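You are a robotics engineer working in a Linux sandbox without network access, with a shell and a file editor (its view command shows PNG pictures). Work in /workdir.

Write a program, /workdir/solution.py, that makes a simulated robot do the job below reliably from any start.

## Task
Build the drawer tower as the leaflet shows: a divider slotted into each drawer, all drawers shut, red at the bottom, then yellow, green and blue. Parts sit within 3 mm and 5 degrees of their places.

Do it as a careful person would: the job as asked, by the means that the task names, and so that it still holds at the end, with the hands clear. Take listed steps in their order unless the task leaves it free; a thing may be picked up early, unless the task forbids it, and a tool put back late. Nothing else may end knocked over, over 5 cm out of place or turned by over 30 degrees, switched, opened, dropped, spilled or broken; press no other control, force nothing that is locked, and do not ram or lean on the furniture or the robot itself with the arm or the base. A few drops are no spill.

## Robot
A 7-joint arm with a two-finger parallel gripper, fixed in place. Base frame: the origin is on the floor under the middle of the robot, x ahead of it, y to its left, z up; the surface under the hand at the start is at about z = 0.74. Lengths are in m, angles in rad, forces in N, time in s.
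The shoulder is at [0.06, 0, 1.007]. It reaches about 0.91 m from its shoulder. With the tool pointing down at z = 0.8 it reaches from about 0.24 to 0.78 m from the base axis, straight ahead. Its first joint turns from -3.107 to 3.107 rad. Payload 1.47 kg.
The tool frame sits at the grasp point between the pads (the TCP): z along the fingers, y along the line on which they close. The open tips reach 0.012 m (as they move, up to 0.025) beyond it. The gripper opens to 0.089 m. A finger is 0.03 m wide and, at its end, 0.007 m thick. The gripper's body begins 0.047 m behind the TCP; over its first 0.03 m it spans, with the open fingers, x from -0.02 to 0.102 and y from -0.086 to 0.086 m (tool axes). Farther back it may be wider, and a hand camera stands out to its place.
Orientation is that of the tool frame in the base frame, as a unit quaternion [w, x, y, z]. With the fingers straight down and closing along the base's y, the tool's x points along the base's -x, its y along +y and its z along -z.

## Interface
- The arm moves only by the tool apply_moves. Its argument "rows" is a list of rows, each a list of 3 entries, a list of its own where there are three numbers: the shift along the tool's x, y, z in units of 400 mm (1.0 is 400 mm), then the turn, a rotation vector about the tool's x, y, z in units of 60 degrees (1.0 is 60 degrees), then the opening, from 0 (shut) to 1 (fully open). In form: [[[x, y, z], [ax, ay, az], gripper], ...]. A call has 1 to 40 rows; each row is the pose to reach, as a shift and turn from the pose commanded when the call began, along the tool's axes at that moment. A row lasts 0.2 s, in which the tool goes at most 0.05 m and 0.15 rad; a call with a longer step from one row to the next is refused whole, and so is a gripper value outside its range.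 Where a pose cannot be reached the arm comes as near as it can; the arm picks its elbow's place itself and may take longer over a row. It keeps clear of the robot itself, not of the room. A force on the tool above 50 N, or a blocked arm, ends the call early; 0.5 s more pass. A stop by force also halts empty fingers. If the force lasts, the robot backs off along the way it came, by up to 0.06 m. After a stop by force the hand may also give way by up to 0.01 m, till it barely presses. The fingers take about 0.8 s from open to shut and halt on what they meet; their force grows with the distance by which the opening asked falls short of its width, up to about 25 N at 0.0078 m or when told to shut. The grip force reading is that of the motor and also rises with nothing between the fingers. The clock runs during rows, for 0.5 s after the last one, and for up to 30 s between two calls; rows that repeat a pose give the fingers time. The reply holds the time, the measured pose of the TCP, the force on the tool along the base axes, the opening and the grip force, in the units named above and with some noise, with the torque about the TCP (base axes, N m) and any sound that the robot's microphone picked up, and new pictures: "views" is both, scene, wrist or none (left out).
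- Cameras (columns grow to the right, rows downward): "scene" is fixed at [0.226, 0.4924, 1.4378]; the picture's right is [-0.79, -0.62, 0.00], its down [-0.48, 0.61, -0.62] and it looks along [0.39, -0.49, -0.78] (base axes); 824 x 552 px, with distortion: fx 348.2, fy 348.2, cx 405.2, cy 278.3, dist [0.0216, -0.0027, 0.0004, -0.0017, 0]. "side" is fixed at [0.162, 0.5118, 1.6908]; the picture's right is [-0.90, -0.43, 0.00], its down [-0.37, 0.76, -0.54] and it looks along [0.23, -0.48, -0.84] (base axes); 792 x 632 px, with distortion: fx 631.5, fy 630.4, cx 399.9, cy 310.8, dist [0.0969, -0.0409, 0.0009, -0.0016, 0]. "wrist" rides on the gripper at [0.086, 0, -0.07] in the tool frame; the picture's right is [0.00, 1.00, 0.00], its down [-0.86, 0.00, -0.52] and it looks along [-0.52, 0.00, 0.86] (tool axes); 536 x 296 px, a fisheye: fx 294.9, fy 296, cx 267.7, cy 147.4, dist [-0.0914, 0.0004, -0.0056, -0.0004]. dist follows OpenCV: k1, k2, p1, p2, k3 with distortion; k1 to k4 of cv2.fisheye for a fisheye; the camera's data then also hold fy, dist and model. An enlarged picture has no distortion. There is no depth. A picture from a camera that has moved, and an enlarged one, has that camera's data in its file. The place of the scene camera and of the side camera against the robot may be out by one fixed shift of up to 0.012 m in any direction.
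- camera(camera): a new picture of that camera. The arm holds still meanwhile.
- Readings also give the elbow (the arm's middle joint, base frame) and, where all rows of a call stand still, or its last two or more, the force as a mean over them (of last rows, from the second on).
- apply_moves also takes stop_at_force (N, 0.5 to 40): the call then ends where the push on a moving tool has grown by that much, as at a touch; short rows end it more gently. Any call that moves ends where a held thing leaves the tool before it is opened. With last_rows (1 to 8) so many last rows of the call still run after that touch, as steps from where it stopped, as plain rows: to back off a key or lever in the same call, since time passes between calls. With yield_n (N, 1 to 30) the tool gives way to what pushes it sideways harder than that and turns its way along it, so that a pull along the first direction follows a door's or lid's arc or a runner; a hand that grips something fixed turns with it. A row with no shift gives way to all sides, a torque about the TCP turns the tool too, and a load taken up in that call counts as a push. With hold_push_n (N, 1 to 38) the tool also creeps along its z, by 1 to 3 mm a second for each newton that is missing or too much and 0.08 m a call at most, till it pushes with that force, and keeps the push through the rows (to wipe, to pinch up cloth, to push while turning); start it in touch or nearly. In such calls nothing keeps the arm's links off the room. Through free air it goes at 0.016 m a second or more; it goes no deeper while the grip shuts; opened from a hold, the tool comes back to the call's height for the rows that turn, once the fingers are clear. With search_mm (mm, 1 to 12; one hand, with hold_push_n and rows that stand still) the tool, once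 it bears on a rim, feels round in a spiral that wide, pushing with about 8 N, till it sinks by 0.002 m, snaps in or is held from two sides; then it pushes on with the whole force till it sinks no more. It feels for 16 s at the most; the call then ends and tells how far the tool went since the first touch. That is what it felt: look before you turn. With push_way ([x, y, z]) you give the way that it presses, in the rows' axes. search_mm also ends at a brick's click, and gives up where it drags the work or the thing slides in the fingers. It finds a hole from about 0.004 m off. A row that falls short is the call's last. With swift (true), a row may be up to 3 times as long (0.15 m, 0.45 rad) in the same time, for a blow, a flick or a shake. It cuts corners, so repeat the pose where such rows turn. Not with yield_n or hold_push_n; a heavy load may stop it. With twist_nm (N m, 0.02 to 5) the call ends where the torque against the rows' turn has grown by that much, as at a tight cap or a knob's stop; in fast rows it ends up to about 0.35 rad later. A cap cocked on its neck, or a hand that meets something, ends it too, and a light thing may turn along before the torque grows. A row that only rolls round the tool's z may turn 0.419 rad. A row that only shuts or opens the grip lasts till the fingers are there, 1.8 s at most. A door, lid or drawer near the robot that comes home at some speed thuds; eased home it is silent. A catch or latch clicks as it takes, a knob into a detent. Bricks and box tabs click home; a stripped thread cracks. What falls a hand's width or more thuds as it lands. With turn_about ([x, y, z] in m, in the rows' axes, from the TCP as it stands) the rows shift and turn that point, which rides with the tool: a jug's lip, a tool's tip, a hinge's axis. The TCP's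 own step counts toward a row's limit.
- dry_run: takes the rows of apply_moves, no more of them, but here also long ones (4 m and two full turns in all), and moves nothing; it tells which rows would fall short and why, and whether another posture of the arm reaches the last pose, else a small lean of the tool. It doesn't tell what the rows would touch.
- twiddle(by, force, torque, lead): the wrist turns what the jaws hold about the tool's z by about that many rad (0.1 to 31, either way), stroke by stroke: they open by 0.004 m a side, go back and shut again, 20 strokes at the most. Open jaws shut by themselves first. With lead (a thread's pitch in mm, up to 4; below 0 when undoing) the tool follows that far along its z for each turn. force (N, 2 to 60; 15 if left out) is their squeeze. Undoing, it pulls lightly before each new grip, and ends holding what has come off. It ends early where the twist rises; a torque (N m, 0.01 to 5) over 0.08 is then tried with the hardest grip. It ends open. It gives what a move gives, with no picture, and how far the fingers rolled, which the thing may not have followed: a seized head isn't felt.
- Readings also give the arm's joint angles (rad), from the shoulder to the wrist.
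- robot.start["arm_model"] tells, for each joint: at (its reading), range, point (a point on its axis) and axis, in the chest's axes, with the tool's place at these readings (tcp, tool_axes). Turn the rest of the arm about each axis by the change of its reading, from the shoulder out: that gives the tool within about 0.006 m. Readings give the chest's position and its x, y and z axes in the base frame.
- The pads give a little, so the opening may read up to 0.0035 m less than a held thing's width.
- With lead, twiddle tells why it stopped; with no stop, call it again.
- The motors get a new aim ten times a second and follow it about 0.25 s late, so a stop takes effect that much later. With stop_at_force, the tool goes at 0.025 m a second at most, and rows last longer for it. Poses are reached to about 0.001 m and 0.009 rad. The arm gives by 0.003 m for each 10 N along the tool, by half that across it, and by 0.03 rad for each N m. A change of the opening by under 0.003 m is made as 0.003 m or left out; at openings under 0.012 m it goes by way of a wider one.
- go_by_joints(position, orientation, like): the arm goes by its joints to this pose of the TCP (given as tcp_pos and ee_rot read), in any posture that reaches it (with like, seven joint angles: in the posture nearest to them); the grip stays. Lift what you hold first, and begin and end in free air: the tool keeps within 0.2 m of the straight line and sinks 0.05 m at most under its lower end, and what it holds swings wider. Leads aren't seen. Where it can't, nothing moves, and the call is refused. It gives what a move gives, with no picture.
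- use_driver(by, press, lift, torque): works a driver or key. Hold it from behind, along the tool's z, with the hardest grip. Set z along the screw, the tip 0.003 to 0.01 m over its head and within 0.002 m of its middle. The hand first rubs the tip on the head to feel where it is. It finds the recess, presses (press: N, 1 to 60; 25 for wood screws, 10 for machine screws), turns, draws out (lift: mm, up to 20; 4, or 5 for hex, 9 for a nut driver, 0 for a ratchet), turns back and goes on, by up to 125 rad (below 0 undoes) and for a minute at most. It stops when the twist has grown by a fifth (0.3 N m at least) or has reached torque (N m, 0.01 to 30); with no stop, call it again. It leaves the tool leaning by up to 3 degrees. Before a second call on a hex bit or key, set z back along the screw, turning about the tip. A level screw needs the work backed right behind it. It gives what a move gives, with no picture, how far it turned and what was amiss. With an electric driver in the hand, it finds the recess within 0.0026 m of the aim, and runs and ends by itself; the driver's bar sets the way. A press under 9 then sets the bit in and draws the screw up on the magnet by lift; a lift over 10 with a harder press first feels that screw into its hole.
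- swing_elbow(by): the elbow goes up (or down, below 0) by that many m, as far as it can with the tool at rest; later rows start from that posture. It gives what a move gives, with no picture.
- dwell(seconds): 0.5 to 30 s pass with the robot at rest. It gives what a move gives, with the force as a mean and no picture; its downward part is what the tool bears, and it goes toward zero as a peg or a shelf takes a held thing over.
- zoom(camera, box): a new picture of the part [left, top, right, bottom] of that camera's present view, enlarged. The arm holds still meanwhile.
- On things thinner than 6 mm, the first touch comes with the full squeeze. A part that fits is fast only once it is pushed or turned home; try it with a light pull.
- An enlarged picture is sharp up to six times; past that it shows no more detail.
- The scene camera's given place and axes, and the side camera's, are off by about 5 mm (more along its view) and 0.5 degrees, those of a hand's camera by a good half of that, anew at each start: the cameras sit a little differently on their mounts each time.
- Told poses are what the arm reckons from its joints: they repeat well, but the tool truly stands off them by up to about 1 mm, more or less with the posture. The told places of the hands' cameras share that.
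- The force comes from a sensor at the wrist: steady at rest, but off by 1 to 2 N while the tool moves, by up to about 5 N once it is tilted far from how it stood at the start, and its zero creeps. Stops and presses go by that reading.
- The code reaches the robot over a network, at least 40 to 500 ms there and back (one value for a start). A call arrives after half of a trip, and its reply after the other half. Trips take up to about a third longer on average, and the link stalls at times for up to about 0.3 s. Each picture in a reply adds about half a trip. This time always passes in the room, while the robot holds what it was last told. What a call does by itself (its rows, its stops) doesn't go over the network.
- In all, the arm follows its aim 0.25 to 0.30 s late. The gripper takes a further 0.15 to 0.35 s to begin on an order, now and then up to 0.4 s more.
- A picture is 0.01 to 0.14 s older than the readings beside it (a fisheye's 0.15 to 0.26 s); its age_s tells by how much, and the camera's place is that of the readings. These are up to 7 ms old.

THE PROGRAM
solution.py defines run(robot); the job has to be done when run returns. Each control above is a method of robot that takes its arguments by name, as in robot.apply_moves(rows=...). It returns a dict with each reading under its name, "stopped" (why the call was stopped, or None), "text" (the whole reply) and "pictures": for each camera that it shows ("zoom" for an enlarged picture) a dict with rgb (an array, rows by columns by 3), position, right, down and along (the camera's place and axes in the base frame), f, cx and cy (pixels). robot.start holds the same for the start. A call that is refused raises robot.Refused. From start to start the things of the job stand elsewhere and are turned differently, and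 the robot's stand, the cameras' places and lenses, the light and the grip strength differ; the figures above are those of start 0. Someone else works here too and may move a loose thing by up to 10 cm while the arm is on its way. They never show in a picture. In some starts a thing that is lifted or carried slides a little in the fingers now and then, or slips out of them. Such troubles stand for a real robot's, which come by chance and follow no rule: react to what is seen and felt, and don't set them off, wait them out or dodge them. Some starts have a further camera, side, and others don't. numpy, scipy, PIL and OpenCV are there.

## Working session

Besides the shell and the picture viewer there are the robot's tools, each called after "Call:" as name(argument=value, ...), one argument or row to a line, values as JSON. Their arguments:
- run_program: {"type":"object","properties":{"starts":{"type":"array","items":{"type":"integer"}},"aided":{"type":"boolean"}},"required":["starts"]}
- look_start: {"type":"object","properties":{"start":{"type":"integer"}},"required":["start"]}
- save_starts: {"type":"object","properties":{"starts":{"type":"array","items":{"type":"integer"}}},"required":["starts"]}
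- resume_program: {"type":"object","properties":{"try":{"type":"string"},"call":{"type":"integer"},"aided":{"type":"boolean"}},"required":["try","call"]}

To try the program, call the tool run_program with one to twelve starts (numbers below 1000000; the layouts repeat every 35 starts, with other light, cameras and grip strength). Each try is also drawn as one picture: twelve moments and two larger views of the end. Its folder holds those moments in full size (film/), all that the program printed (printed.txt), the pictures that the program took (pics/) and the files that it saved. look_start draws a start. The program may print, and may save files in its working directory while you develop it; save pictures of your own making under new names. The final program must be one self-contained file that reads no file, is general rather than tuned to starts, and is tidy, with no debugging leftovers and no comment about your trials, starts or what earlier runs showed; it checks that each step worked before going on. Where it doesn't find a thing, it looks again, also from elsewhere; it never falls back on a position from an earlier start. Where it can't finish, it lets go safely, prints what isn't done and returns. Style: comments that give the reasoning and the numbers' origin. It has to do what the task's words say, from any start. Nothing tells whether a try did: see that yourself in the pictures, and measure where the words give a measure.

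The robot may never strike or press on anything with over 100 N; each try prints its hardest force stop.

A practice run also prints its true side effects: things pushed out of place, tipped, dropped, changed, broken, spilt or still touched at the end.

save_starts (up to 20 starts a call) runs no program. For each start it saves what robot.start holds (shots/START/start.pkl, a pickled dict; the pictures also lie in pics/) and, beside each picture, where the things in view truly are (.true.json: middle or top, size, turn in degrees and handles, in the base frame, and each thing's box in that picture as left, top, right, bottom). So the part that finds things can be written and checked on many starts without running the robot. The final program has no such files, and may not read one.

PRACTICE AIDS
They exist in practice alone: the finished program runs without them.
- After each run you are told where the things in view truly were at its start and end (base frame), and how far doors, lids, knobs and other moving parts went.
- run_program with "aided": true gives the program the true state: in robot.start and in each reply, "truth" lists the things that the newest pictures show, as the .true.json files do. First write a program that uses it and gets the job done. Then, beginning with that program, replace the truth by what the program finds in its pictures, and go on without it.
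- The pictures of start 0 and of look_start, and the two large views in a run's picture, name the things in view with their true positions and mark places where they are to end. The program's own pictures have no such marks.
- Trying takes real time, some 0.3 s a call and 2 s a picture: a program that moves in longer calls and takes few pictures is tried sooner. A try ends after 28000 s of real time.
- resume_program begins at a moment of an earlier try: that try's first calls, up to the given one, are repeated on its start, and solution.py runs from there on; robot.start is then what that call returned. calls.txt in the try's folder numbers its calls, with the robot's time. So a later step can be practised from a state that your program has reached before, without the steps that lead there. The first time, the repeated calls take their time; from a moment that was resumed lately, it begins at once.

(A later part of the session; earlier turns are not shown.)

View /workdir/m1.png

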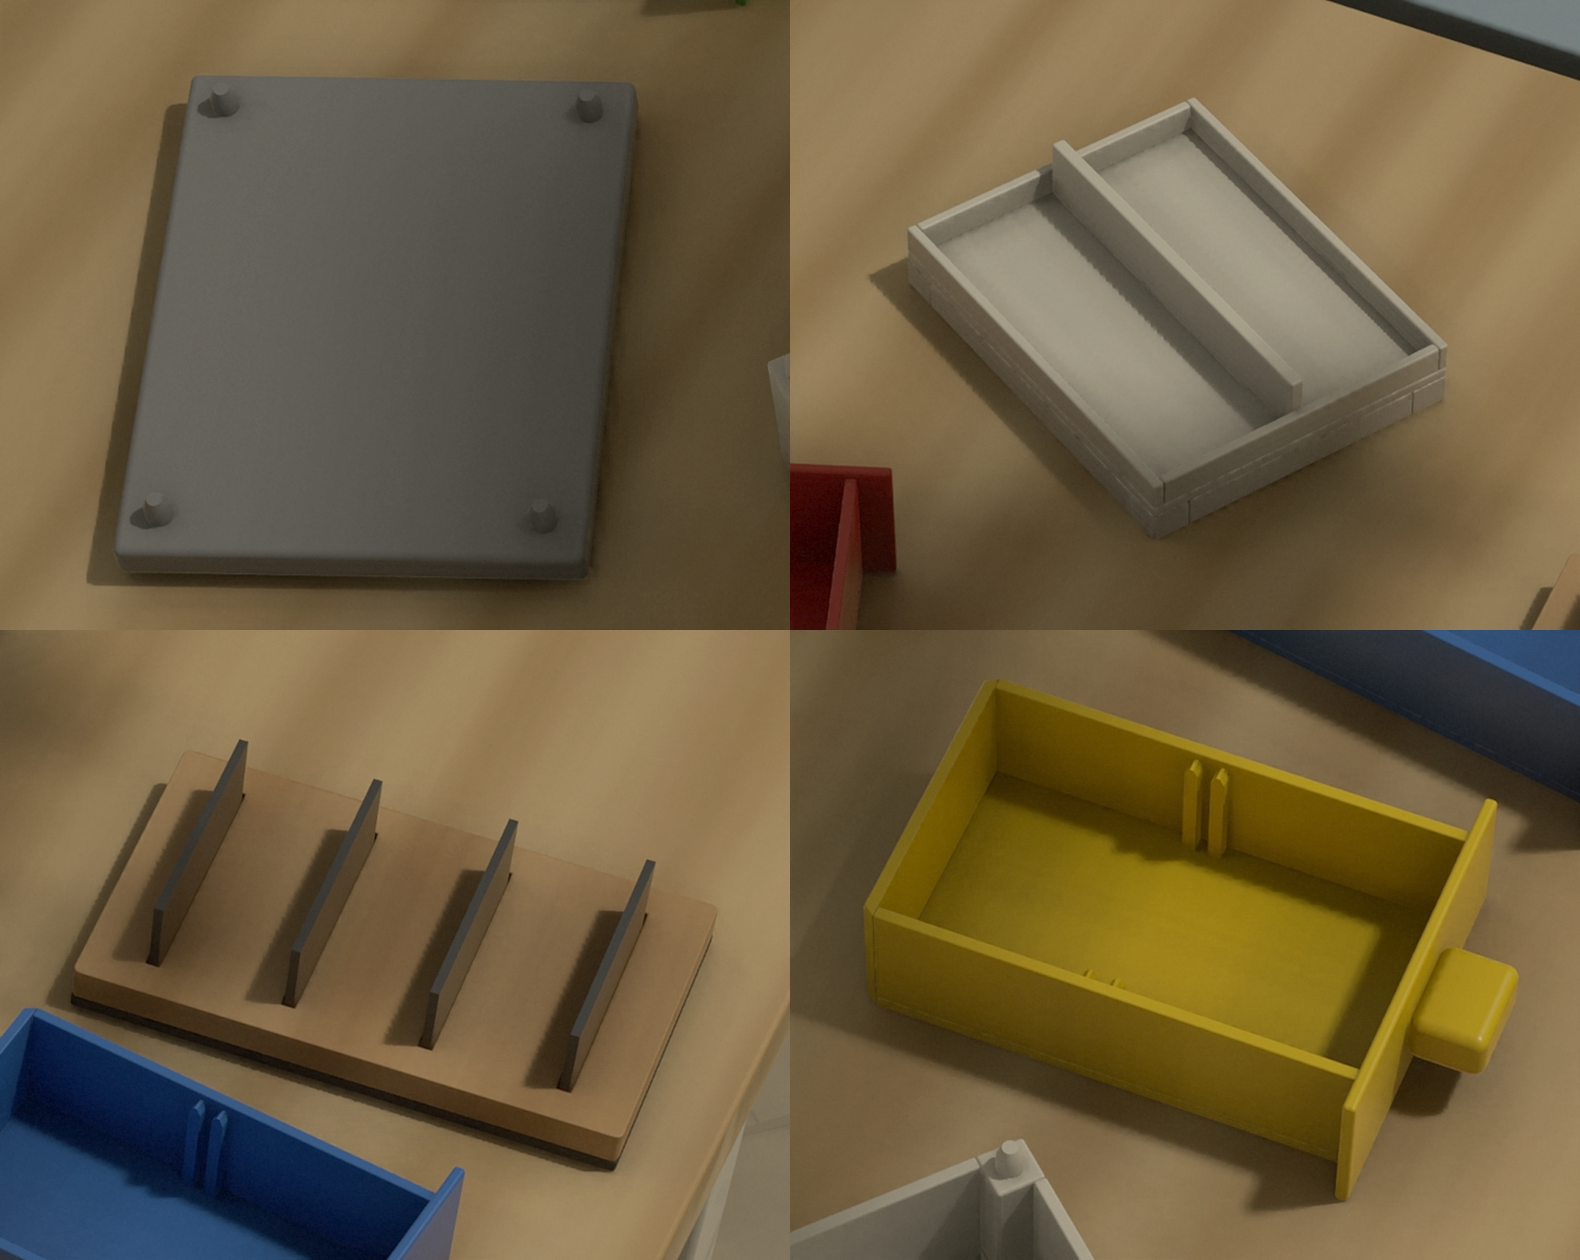

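View /workdir/m2.png

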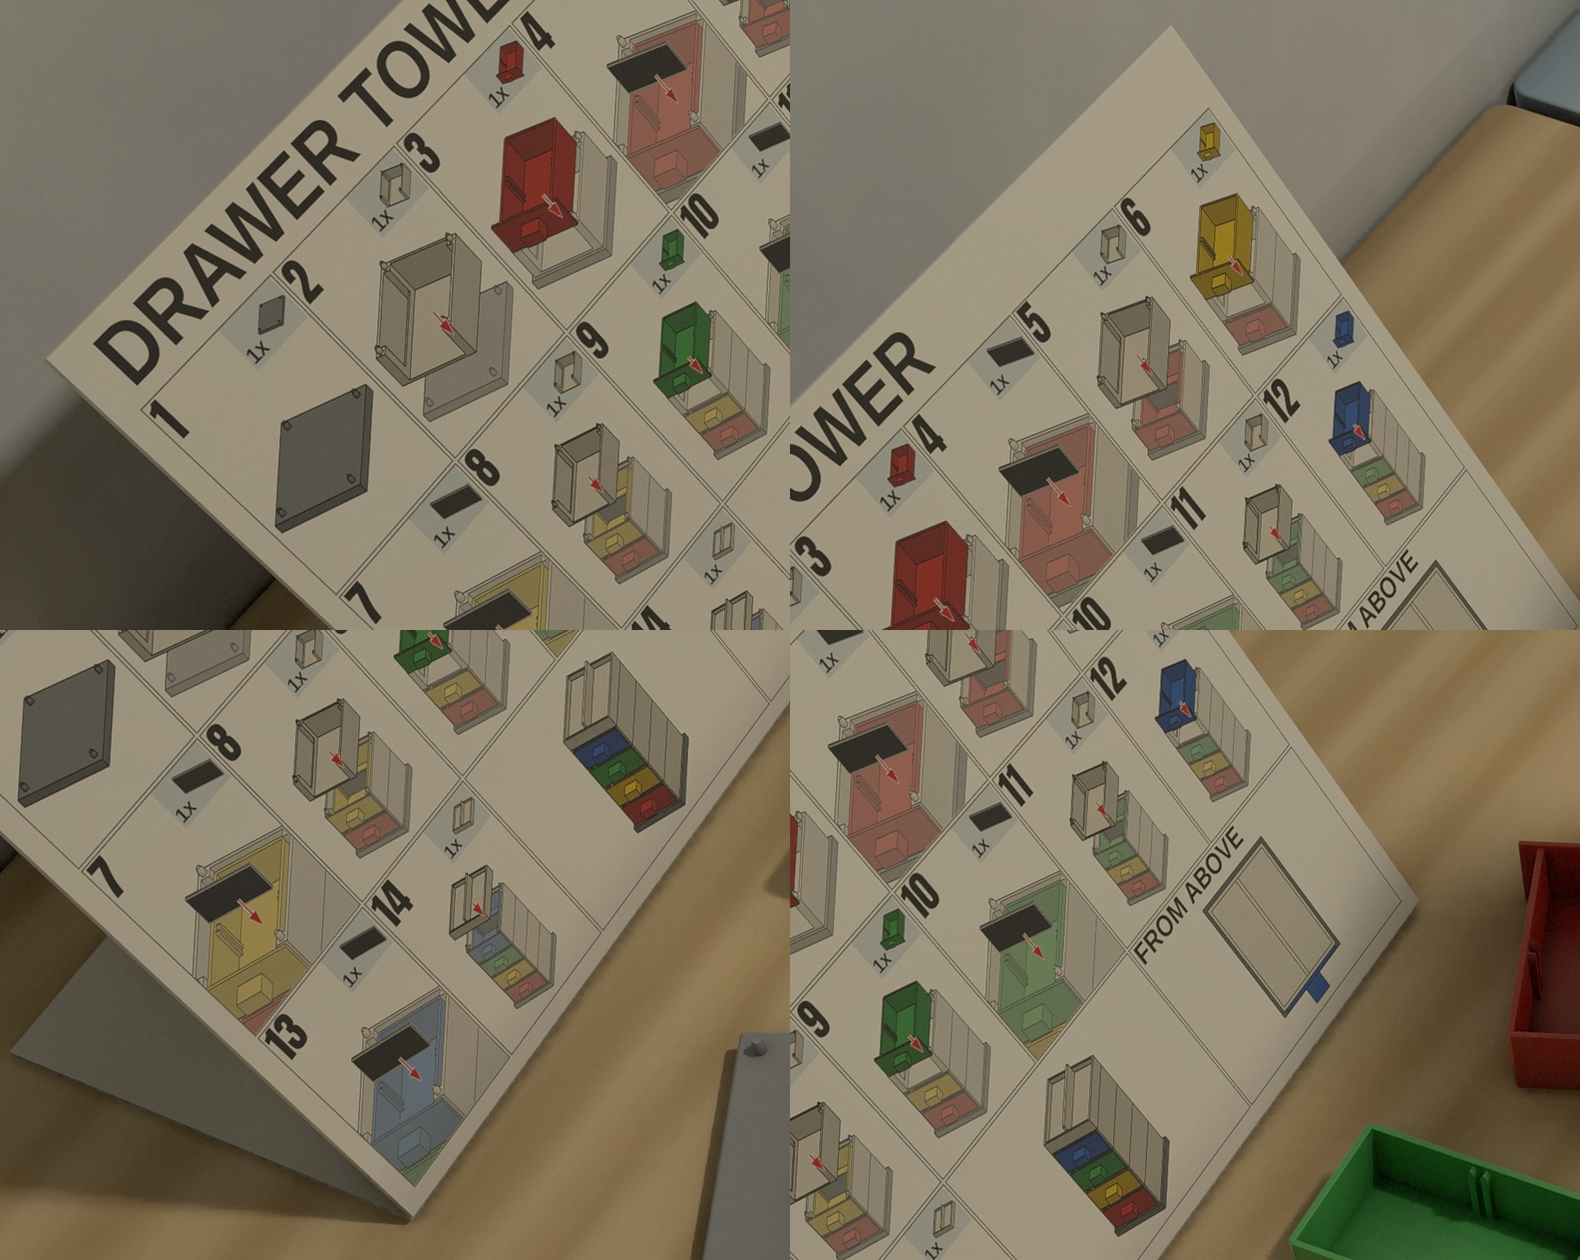

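View /workdir/m3.png

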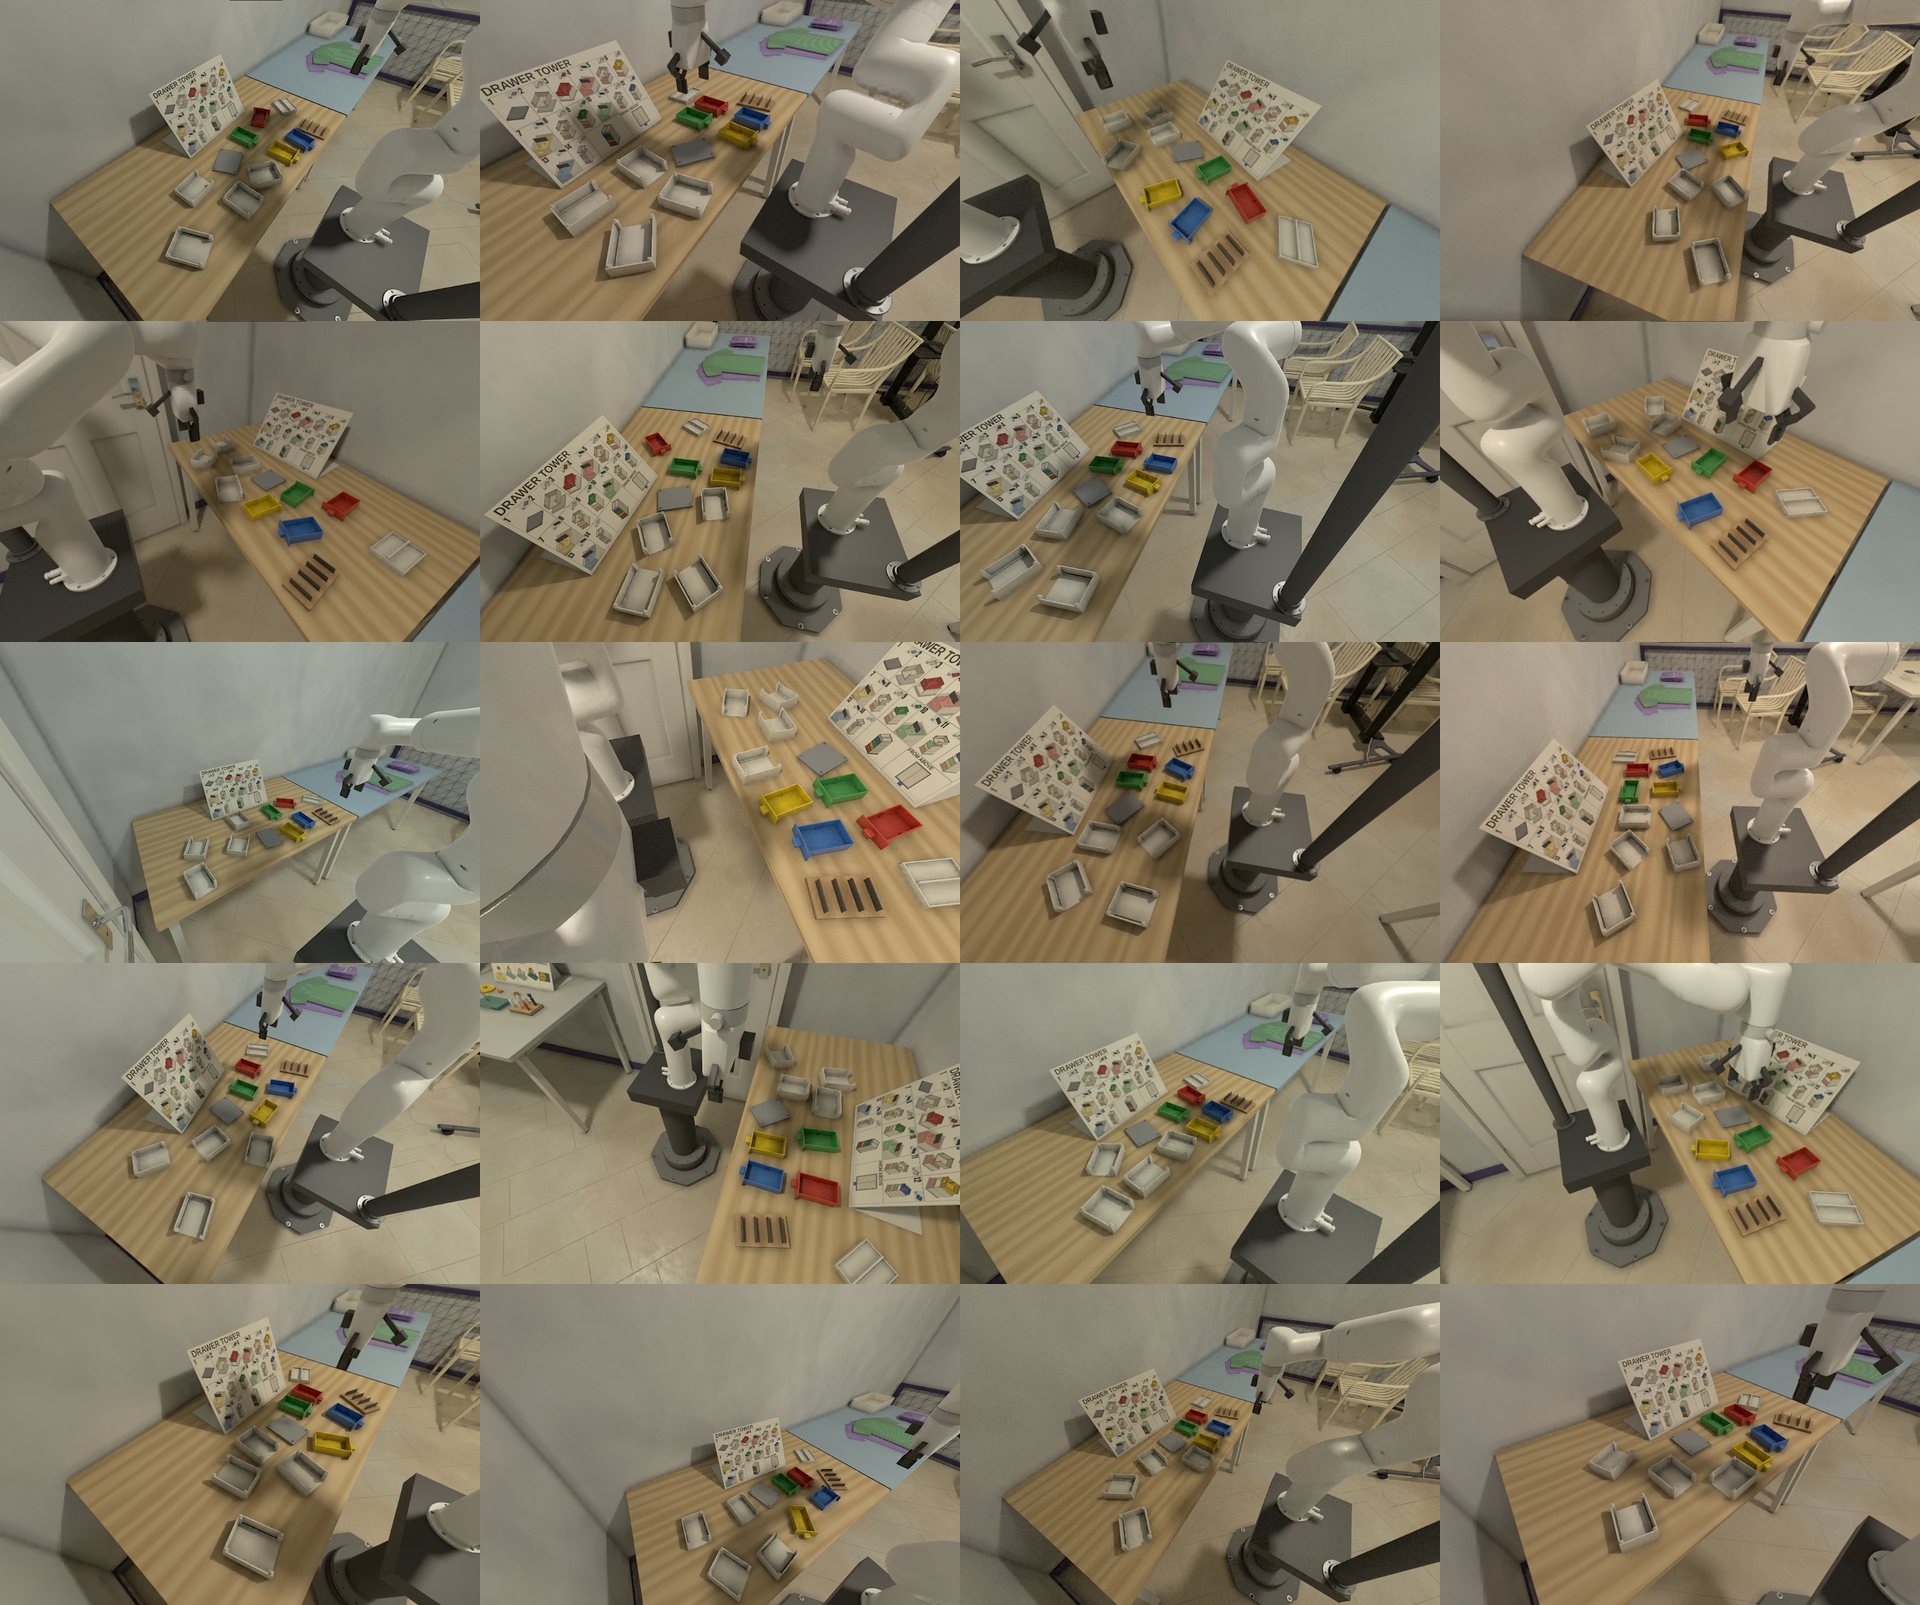

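```bash
cd /workdir; cat > tab.py <<'E'
import pickle,json,glob,numpy as np
for s in range(20):
    d=pickle.load(open(f'shots/{s}/start.pkl','rb'))
    th={}
    for f in glob.glob(f'shots/{s}/pics/*.true.json'):
        for t in json.load(open(f))['things']: th[(t['name'],tuple(t['centre']))]=t
    print('==',s,d['tcp_pos'],d['ee_rot'],'chest',d['chest position'],list(d['pictures']),d['joint angles'])
    w=d['pictures']['wrist']; print('   wrist',w['rgb'].shape,w['f'],w.get('model'),w.get('dist'),np.round(w['position']-d['tcp_pos'],4),w['along'])
    print('  ',' | '.join(f"{k[0].split()[0][:3]}{k[0].split()[-1][:2]} {t['centre'][0]:.2f} {t['centre'][1]:.2f} {t['yaw']:.0f}" for k,t in sorted(th.items()) if 'black' not in k[0]))
    print('  ',{(t['name'][:9],tuple(t['size']),t['foot_top_z'][0]) for t in th.values() if t['name'][:3] in('wei','tie','red','bla')})
E
python3 tab.py
```

```text
== 0 [0.3325, -0.4116, 1.062] [0.0, 0.0, 1.0, 0.0] chest [0.0001, 0.0, 1.0069] ['scene', 'wrist', 'side'] [-0.963, 0.049, -0.023, 1.71, 0.002, 1.382, 2.155]
   wrist (296, 536, 3) 294.9 fisheye [-0.0914  0.0004 -0.0056 -0.0004] [-0.0853 -0.0003  0.0699] [ 0.5163 -0.0011 -0.8565]
   bludr 0.40 -0.24 -97 | divbl 0.40 -0.36 -87 | gredr 0.62 -0.09 -88 | reddr 0.65 -0.27 22 | tiefr 0.43 0.18 -90 | tiefr 0.43 0.04 142 | tiefr 0.46 0.42 -66 | tiefr 0.61 0.25 2 | towco 0.60 -0.44 60 | weipl 0.60 0.06 -155 | yeldr 0.42 -0.12 -87
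   {('tier fram', (0.094, 0.118, 0.047), 0.74), ('black div', (0.063, 0.002, 0.028), 0.744), ('red stack', (0.088, 0.134, 0.035), 0.74), ('weighted ', (0.102, 0.126, 0.019), 0.74)}
== 1 [0.4503, -0.0075, 0.9794] [-0.001, 0.001, 1.0, 0.0] chest [-0.0001, 0.0001, 1.0071] ['scene', 'wrist', 'side'] [1.351, -0.757, -1.096, 2.238, -0.674, 1.368, -2.585]
   wrist (296, 536, 3) 294.9 fisheye [-0.0914  0.0004 -0.0056 -0.0004] [-0.0857 -0.0003  0.0699] [ 5.158e-01 -4.000e-04 -8.567e-01]
   bludr 0.36 -0.24 -91 | divbl 0.41 -0.38 -81 | drale 0.77 0.14 -90 | gredr 0.55 -0.13 -90 | reddr 0.54 -0.24 -89 | tiefr 0.35 0.18 -78 | tiefr 0.36 0.36 42 | tiefr 0.53 0.17 -95 | tiefr 0.55 0.36 -7 | towco 0.71 -0.27 -177 | weipl 0.45 0.02 -36 | yeldr 0.36 -0.12 -93
   {('tier fram', (0.094, 0.118, 0.047), 0.74), ('black div', (0.063, 0.002, 0.028), 0.744), ('red stack', (0.088, 0.134, 0.035), 0.74), ('weighted ', (0.102, 0.126, 0.019), 0.74)}
== 2 [0.5029, 0.012, 1.0828] [0.0, -0.001, 1.0, 0.0] chest [-0.0002, -0.0001, 1.0071] ['scene', 'wrist', 'side'] [1.581, -0.562, -1.189, 1.812, -0.517, 1.562, -2.684]
   wrist (296, 536, 3) 294.9 fisheye [-0.0914  0.0004 -0.0056 -0.0004] [-0.0859  0.0008  0.0701] [ 0.5167  0.     -0.8562]
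   bludr 0.53 -0.32 -79 | gredr 0.71 -0.22 -98 | reddr 0.71 -0.38 164 | tiefr 0.48 0.07 -58 | tiefr 0.55 0.30 -92 | tiefr 0.68 0.07 -95 | tiefr 0.73 0.21 93 | towco 0.73 -0.55 125 | weipl 0.70 -0.07 -116 | yeldr 0.50 -0.18 -108
   {('tier fram', (0.094, 0.118, 0.047), 0.74), ('black div', (0.063, 0.002, 0.028), 0.744), ('red stack', (0.088, 0.134, 0.035), 0.74), ('weighted ', (0.102, 0.126, 0.019), 0.74)}
== 3 [0.2584, -0.3132, 1.0357] [0.001, 0.001, 1.0, 0.0] chest [-0.0, 0.0, 1.0071] ['scene', 'wrist', 'side'] [-1.023, -0.367, 0.014, 2.208, 0.007, 1.3, 2.131]
   wrist (296, 536, 3) 294.9 fisheye [-0.0914  0.0004 -0.0056 -0.0004] [-0.0869 -0.0005  0.0698] [ 0.5185 -0.0016 -0.8551]
   bludr 0.40 -0.24 -92 | divbl 0.38 -0.38 -100 | gredr 0.53 -0.13 -90 | reddr 0.57 -0.27 -78 | tiefr 0.34 0.15 -132 | tiefr 0.35 0.44 -150 | tiefr 0.51 0.18 -113 | tiefr 0.53 0.36 23 | towco 0.68 -0.41 -14 | weipl 0.54 0.03 -43 | yeldr 0.35 -0.09 -51
   {('tier fram', (0.094, 0.118, 0.047), 0.74), ('black div', (0.063, 0.002, 0.028), 0.744), ('red stack', (0.088, 0.134, 0.035), 0.74), ('weighted ', (0.102, 0.126, 0.019), 0.74)}
== 4 [0.4253, 0.1264, 1.019] [0.0, 0.001, 1.0, 0.0] chest [0.0001, 0.0001, 1.0071] ['scene', 'wrist', 'side'] [1.599, -0.674, -0.984, 2.169, -0.555, 1.415, -2.313]
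   wrist (296, 536, 3) 294.9 fisheye [-0.0914  0.0004 -0.0056 -0.0004] [-0.0854  0.0003  0.07  ] [ 0.5167  0.0009 -0.8563]
   bludr 0.64 -0.20 -109 | gredr 0.77 -0.06 102 | reddr 0.85 -0.20 -84 | tiefr 0.55 0.10 -20 | tiefr 0.56 0.37 135 | tiefr 0.70 0.22 -101 | tiefr 0.71 0.47 -179 | towco 0.83 -0.41 -90 | weipl 0.74 0.08 -85 | yeldr 0.61 -0.05 87
   {('tier fram', (0.094, 0.118, 0.047), 0.74), ('black div', (0.063, 0.002, 0.028), 0.744), ('red stack', (0.088, 0.134, 0.035), 0.74), ('weighted ', (0.102, 0.126, 0.019), 0.74)}
== 5 [0.2005, -0.3711, 1.0536] [0.0, 0.001, 1.0, 0.0] chest [0.0001, 0.0002, 1.0071] ['scene', 'wrist', 'side'] [-1.21, -0.279, 0.002, 2.082, 0.0, 1.34, 1.934]
   wrist (296, 536, 3) 294.9 fisheye [-0.0914  0.0004 -0.0056 -0.0004] [-0.0871  0.0005  0.0699] [ 0.5161  0.001  -0.8566]
   bludr 0.44 -0.23 -96 | divbl 0.49 -0.37 -103 | gredr 0.65 -0.14 -89 | reddr 0.82 -0.26 -135 | tiefr 0.49 0.30 45 | tiefr 0.49 0.03 -164 | tiefr 0.64 0.35 -1 | tiefr 0.67 0.18 -146 | towco 0.68 -0.44 58 | weipl 0.65 0.02 111 | yeldr 0.46 -0.11 -87
   {('tier fram', (0.094, 0.118, 0.047), 0.74), ('black div', (0.063, 0.002, 0.028), 0.744), ('red stack', (0.088, 0.134, 0.035), 0.74), ('weighted ', (0.102, 0.126, 0.019), 0.74)}
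== 6 [0.4555, -0.2781, 0.9977] [-0.001, -0.001, 1.0, 0.0] chest [0.0001, -0.0001, 1.007] ['scene', 'wrist', 'side'] [-0.579, 0.028, -0.035, 1.918, 0.002, 1.196, 2.527]
   wrist (296, 536, 3) 294.9 fisheye [-0.0914  0.0004 -0.0056 -0.0004] [-0.0863  0.0005  0.0701] [ 0.5172  0.002  -0.8559]
   bludr 0.45 -0.24 90 | divbl 0.48 -0.42 -73 | gredr 0.66 -0.16 -83 | reddr 0.63 -0.29 -82 | tiefr 0.47 0.06 -104 | tiefr 0.47 0.33 96 | tiefr 0.65 0.14 7 | tiefr 0.66 0.33 155 | towco 0.72 -0.44 141 | weipl 0.64 -0.02 63 | yeldr 0.46 -0.11 -102
   {('tier fram', (0.094, 0.118, 0.047), 0.74), ('black div', (0.063, 0.002, 0.028), 0.744), ('red stack', (0.088, 0.134, 0.035), 0.74), ('weighted ', (0.102, 0.126, 0.019), 0.74)}
== 7 [0.4124, -0.3384, 1.0512] [-0.002, 0.0, 1.0, 0.001] chest [0.0001, -0.0001, 1.0069] ['scene', 'wrist', 'side'] [-1.007, 0.033, 0.248, 1.761, -0.009, 1.351, 2.384]
   wrist (296, 536, 3) 294.9 fisheye [-0.0914  0.0004 -0.0056 -0.0004] [-0.0851 -0.0005  0.0701] [ 0.5141  0.0017 -0.8577]
   bludr 0.35 -0.28 -109 | divbl 0.37 -0.42 -95 | gredr 0.53 -0.16 -85 | reddr 0.59 -0.31 -89 | tiefr 0.34 0.13 -152 | tiefr 0.36 0.35 -98 | tiefr 0.58 0.14 -75 | tiefr 0.65 0.31 -40 | towco 0.61 -0.47 -127 | weipl 0.54 -0.01 80 | yeldr 0.37 -0.05 -3
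   {('tier fram', (0.094, 0.118, 0.047), 0.74), ('black div', (0.063, 0.002, 0.028), 0.744), ('red stack', (0.088, 0.134, 0.035), 0.74), ('weighted ', (0.102, 0.126, 0.019), 0.74)}
== 8 [0.3848, -0.257, 1.0647] [0.0, 0.001, 1.0, 0.0] chest [-0.0, 0.0, 1.007] ['scene', 'wrist', 'side'] [-0.639, -0.22, -0.026, 1.993, -0.007, 1.37, 2.48]
   wrist (296, 536, 3) 294.9 fisheye [-0.0914  0.0004 -0.0056 -0.0004] [-0.0855  0.0008  0.07  ] [ 0.5165 -0.0016 -0.8564]
   bludr 0.59 -0.29 -92 | divbl 0.55 -0.45 -94 | gredr 0.75 -0.18 -93 | reddr 0.78 -0.34 -40 | tiefr 0.54 0.38 -86 | tiefr 0.62 0.14 46 | tiefr 0.71 0.32 56 | tiefr 0.79 0.04 88 | towco 0.72 -0.53 -57 | weipl 0.59 -0.03 79 | yeldr 0.54 -0.17 -82
   {('tier fram', (0.094, 0.118, 0.047), 0.74), ('black div', (0.063, 0.002, 0.028), 0.744), ('red stack', (0.088, 0.134, 0.035), 0.74), ('weighted ', (0.102, 0.126, 0.019), 0.74)}
== 9 [0.1657, -0.4356, 1.0384] [0.0, 0.0, 1.0, 0.0] chest [-0.0001, 0.0001, 1.007] ['scene', 'wrist', 'side'] [-1.316, -0.105, -0.016, 1.951, -0.002, 1.295, 1.81]
   wrist (296, 536, 3) 294.9 fisheye [-0.0914  0.0004 -0.0056 -0.0004] [-0.0854 -0.0004  0.0697] [ 0.5176  0.0009 -0.8556]
   bludr 0.54 -0.34 -97 | gredr 0.67 -0.22 -94 | reddr 0.72 -0.36 -86 | tiefr 0.49 -0.06 92 | tiefr 0.54 0.27 -25 | tiefr 0.63 0.10 177 | tiefr 0.72 0.25 -166 | towco 0.73 -0.51 -102 | weipl 0.71 -0.09 -74 | yeldr 0.50 -0.21 -85
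   {('tier fram', (0.094, 0.118, 0.047), 0.74), ('black div', (0.063, 0.002, 0.028), 0.744), ('red stack', (0.088, 0.134, 0.035), 0.74), ('weighted ', (0.102, 0.126, 0.019), 0.74)}
== 10 [0.4587, -0.2737, 1.0334] [0.0, 0.0, 1.0, 0.0] chest [0.0, -0.0001, 1.0071] ['scene', 'wrist', 'side'] [-0.585, 0.014, -0.016, 1.833, 0.0, 1.295, 2.539]
   wrist (296, 536, 3) 294.9 fisheye [-0.0914  0.0004 -0.0056 -0.0004] [-0.0872  0.0006  0.0697] [ 5.167e-01  1.000e-04 -8.562e-01]
   bludr 0.41 -0.17 -113 | divbl 0.41 -0.34 -57 | gredr 0.61 -0.07 -88 | reddr 0.60 -0.19 -90 | tiefr 0.41 0.18 147 | tiefr 0.43 0.41 -95 | tiefr 0.62 0.22 -91 | tiefr 0.64 0.39 -135 | towco 0.63 -0.36 130 | weipl 0.59 0.07 -33 | yeldr 0.43 -0.04 82
   {('tier fram', (0.094, 0.118, 0.047), 0.74), ('black div', (0.063, 0.002, 0.028), 0.744), ('red stack', (0.088, 0.134, 0.035), 0.74), ('weighted ', (0.102, 0.126, 0.019), 0.74)}
== 11 [0.1093, -0.4783, 1.0852] [0.0, 0.0, 1.0, -0.001] chest [-0.0, -0.0001, 1.007] ['scene', 'wrist', 'side'] [-1.466, 0.009, 0.0, 1.693, 0.0, 1.44, 1.674]
   wrist (296, 536, 3) 294.9 fisheye [-0.0914  0.0004 -0.0056 -0.0004] [-0.0862 -0.0009  0.0699] [ 0.5188 -0.0022 -0.8549]
   bludr 0.45 -0.37 -60 | gredr 0.63 -0.18 -178 | reddr 0.61 -0.35 -85 | tiefr 0.38 0.12 19 | tiefr 0.58 0.12 -133 | tiefr 0.58 -0.04 -88 | tiefr 0.59 0.31 32 | towco 0.71 -0.46 -91 | weipl 0.41 -0.06 -148 | yeldr 0.46 -0.21 -83
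   {('tier fram', (0.094, 0.118, 0.047), 0.74), ('black div', (0.063, 0.002, 0.028), 0.744), ('red stack', (0.088, 0.134, 0.035), 0.74), ('weighted ', (0.102, 0.126, 0.019), 0.74)}
== 12 [0.495, -0.2006, 0.996] [0.0, -0.002, 1.0, -0.001] chest [-0.0, -0.0001, 1.0071] ['scene', 'wrist', 'side'] [-0.365, 0.012, -0.068, 1.943, 0.0, 1.185, 2.707]
   wrist (296, 536, 3) 294.9 fisheye [-0.0914  0.0004 -0.0056 -0.0004] [-0.0858  0.0001  0.0698] [ 5.172e-01  4.000e-04 -8.559e-01]
   bludr 0.36 -0.17 -72 | divbl 0.37 -0.34 -76 | drale 0.75 0.07 -83 | gredr 0.53 -0.07 93 | reddr 0.57 -0.21 -88 | tiefr 0.31 0.17 -164 | tiefr 0.39 0.49 -164 | tiefr 0.49 0.25 162 | tiefr 0.65 0.42 -37 | towco 0.60 -0.37 110 | weipl 0.53 0.07 -105 | yeldr 0.38 0.01 172
   {('tier fram', (0.094, 0.118, 0.047), 0.74), ('black div', (0.063, 0.002, 0.028), 0.744), ('red stack', (0.088, 0.134, 0.035), 0.74), ('weighted ', (0.102, 0.126, 0.019), 0.74)}
== 13 [0.3113, -0.2977, 1.0811] [-0.001, -0.001, 1.0, 0.0] chest [-0.0, -0.0001, 1.0069] ['scene', 'wrist', 'side'] [-0.855, -0.3, -0.012, 2.021, -0.005, 1.422, 2.276]
   wrist (296, 536, 3) 294.9 fisheye [-0.0914  0.0004 -0.0056 -0.0004] [-0.0858 -0.0006  0.0702] [ 5.150e-01  3.000e-04 -8.573e-01]
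   bludr 0.46 -0.35 -92 | divbl 0.49 -0.50 -75 | gredr 0.62 -0.16 -82 | reddr 0.62 -0.34 -90 | tiefr 0.45 0.25 -154 | tiefr 0.52 0.07 -91 | tiefr 0.66 0.02 0 | tiefr 0.69 0.17 99 | towco 0.76 -0.52 -43 | weipl 0.45 -0.08 -52 | yeldr 0.46 -0.23 -89
   {('tier fram', (0.094, 0.118, 0.047), 0.74), ('black div', (0.063, 0.002, 0.028), 0.744), ('red stack', (0.088, 0.134, 0.035), 0.74), ('weighted ', (0.102, 0.126, 0.019), 0.74)}
== 14 [0.3139, -0.373, 1.0558] [0.0, 0.0, 1.0, 0.0] chest [-0.0001, -0.0001, 1.0071] ['scene', 'wrist', 'side'] [-0.958, -0.096, -0.014, 1.894, -0.002, 1.346, 2.169]
   wrist (296, 536, 3) 294.9 fisheye [-0.0914  0.0004 -0.0056 -0.0004] [-0.087   0.0002  0.0697] [ 0.5167  0.0019 -0.8562]
   bludr 0.51 -0.23 -94 | divbl 0.49 -0.35 -89 | gredr 0.66 -0.11 -82 | reddr 0.68 -0.26 -99 | tiefr 0.51 0.20 0 | tiefr 0.51 0.35 -79 | tiefr 0.52 0.03 -75 | tiefr 0.67 0.24 -144 | towco 0.76 -0.39 76 | weipl 0.69 0.06 -104 | yeldr 0.49 -0.10 -84
   {('tier fram', (0.094, 0.118, 0.047), 0.74), ('black div', (0.063, 0.002, 0.028), 0.744), ('red stack', (0.088, 0.134, 0.035), 0.74), ('weighted ', (0.102, 0.126, 0.019), 0.74)}
== 15 [0.4213, -0.2343, 1.0445] [0.0, 0.001, 1.0, 0.0] chest [-0.0, 0.0, 1.0071] ['scene', 'wrist', 'side'] [-0.733, -0.168, 0.145, 1.997, 0.024, 1.311, 2.548]
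   wrist (296, 536, 3) 294.9 fisheye [-0.0914  0.0004 -0.0056 -0.0004] [-0.0869 -0.0003  0.0699] [ 5.166e-01 -3.000e-04 -8.562e-01]
   bludr 0.37 -0.34 -97 | divbl 0.38 -0.47 -93 | drale 0.78 -0.06 -75 | gredr 0.53 -0.22 -86 | reddr 0.61 -0.38 -87 | tiefr 0.35 -0.02 -155 | tiefr 0.39 0.20 -94 | tiefr 0.52 0.08 -89 | tiefr 0.66 0.30 85 | towco 0.60 -0.54 -116 | weipl 0.54 -0.08 -98 | yeldr 0.37 -0.20 -119
   {('tier fram', (0.094, 0.118, 0.047), 0.74), ('black div', (0.063, 0.002, 0.028), 0.744), ('red stack', (0.088, 0.134, 0.035), 0.74), ('weighted ', (0.102, 0.126, 0.019), 0.74)}
== 16 [0.4998, -0.1877, 0.9856] [0.0, 0.001, 1.0, 0.0] chest [0.0002, -0.0001, 1.007] ['scene', 'wrist', 'side'] [-0.269, 0.017, -0.134, 1.967, 0.003, 1.157, 2.737]
   wrist (296, 536, 3) 294.9 fisheye [-0.0914  0.0004 -0.0056 -0.0004] [-0.0868  0.0008  0.07  ] [ 0.5167  0.0013 -0.8562]
   bludr 0.42 -0.24 -102 | divbl 0.41 -0.39 -118 | drale 0.83 -0.09 -94 | gredr 0.61 -0.17 -87 | reddr 0.61 -0.29 -92 | tiefr 0.45 0.37 -76 | tiefr 0.45 0.11 -105 | tiefr 0.60 0.25 97 | tiefr 0.62 0.10 -98 | towco 0.71 -0.43 -157 | weipl 0.58 -0.04 -100 | yeldr 0.41 -0.07 -67
   {('tier fram', (0.094, 0.118, 0.047), 0.74), ('black div', (0.063, 0.002, 0.028), 0.744), ('red stack', (0.088, 0.134, 0.035), 0.74), ('weighted ', (0.102, 0.126, 0.019), 0.74)}
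== 17 [0.2689, -0.312, 1.0623] [0.0, 0.0, 1.0, 0.0] chest [-0.0002, -0.0001, 1.0073] ['scene', 'wrist', 'side'] [-0.986, -0.351, 0.005, 2.121, 0.002, 1.374, 2.159]
   wrist (296, 536, 3) 294.9 fisheye [-0.0914  0.0004 -0.0056 -0.0004] [-0.0854 -0.0005  0.0698] [ 5.172e-01 -6.000e-04 -8.559e-01]
   bludr 0.39 -0.22 1 | divbl 0.45 -0.38 -119 | gredr 0.54 -0.12 -87 | reddr 0.53 -0.23 -89 | tiefr 0.33 0.17 8 | tiefr 0.38 0.35 -61 | tiefr 0.54 0.17 -90 | tiefr 0.56 0.39 -99 | towco 0.64 -0.43 -119 | weipl 0.56 0.01 -77 | yeldr 0.37 -0.02 -124
   {('tier fram', (0.094, 0.118, 0.047), 0.74), ('black div', (0.063, 0.002, 0.028), 0.744), ('red stack', (0.088, 0.134, 0.035), 0.74), ('weighted ', (0.102, 0.126, 0.019), 0.74)}
== 18 [0.3296, -0.2223, 0.994] [0.0, 0.0, 1.0, 0.0] chest [-0.0, 0.0, 1.0069] ['scene', 'wrist', 'side'] [-0.787, -0.428, 0.086, 2.375, 0.038, 1.192, 2.417]
   wrist (296, 536, 3) 294.9 fisheye [-0.0914  0.0004 -0.0056 -0.0004] [-0.087  -0.0004  0.0698] [ 0.5177  0.0024 -0.8556]
   bludr 0.51 -0.26 -92 | divbl 0.54 -0.43 -76 | gredr 0.67 -0.17 -91 | reddr 0.68 -0.28 -90 | tiefr 0.51 -0.00 -94 | tiefr 0.53 0.39 -127 | tiefr 0.68 0.12 -107 | tiefr 0.70 0.29 118 | towco 0.74 -0.46 -4 | weipl 0.69 -0.04 -102 | yeldr 0.52 -0.12 -87
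   {('tier fram', (0.094, 0.118, 0.047), 0.74), ('black div', (0.063, 0.002, 0.028), 0.744), ('red stack', (0.088, 0.134, 0.035), 0.74), ('weighted ', (0.102, 0.126, 0.019), 0.74)}
== 19 [0.392, -0.0195, 1.0598] [0.001, 0.0, 1.0, -0.001] chest [0.0002, 0.0001, 1.007] ['scene', 'wrist', 'side'] [1.258, -0.944, -0.822, 2.19, -0.642, 1.679, -2.529]
   wrist (296, 536, 3) 294.9 fisheye [-0.0914  0.0004 -0.0056 -0.0004] [-0.086   0.0006  0.0699] [ 0.5188 -0.     -0.8549]
   bludr 0.52 -0.20 -102 | gredr 0.71 -0.11 -93 | reddr 0.69 -0.24 -95 | tiefr 0.47 0.07 -178 | tiefr 0.54 0.38 74 | tiefr 0.60 0.21 -86 | tiefr 0.78 0.32 21 | towco 0.74 -0.38 -152 | weipl 0.70 0.04 -92 | yeldr 0.49 -0.06 -94
   {('tier fram', (0.094, 0.118, 0.047), 0.74), ('black div', (0.063, 0.002, 0.028), 0.744), ('red stack', (0.088, 0.134, 0.035), 0.74), ('weighted ', (0.102, 0.126, 0.019), 0.74)}
```

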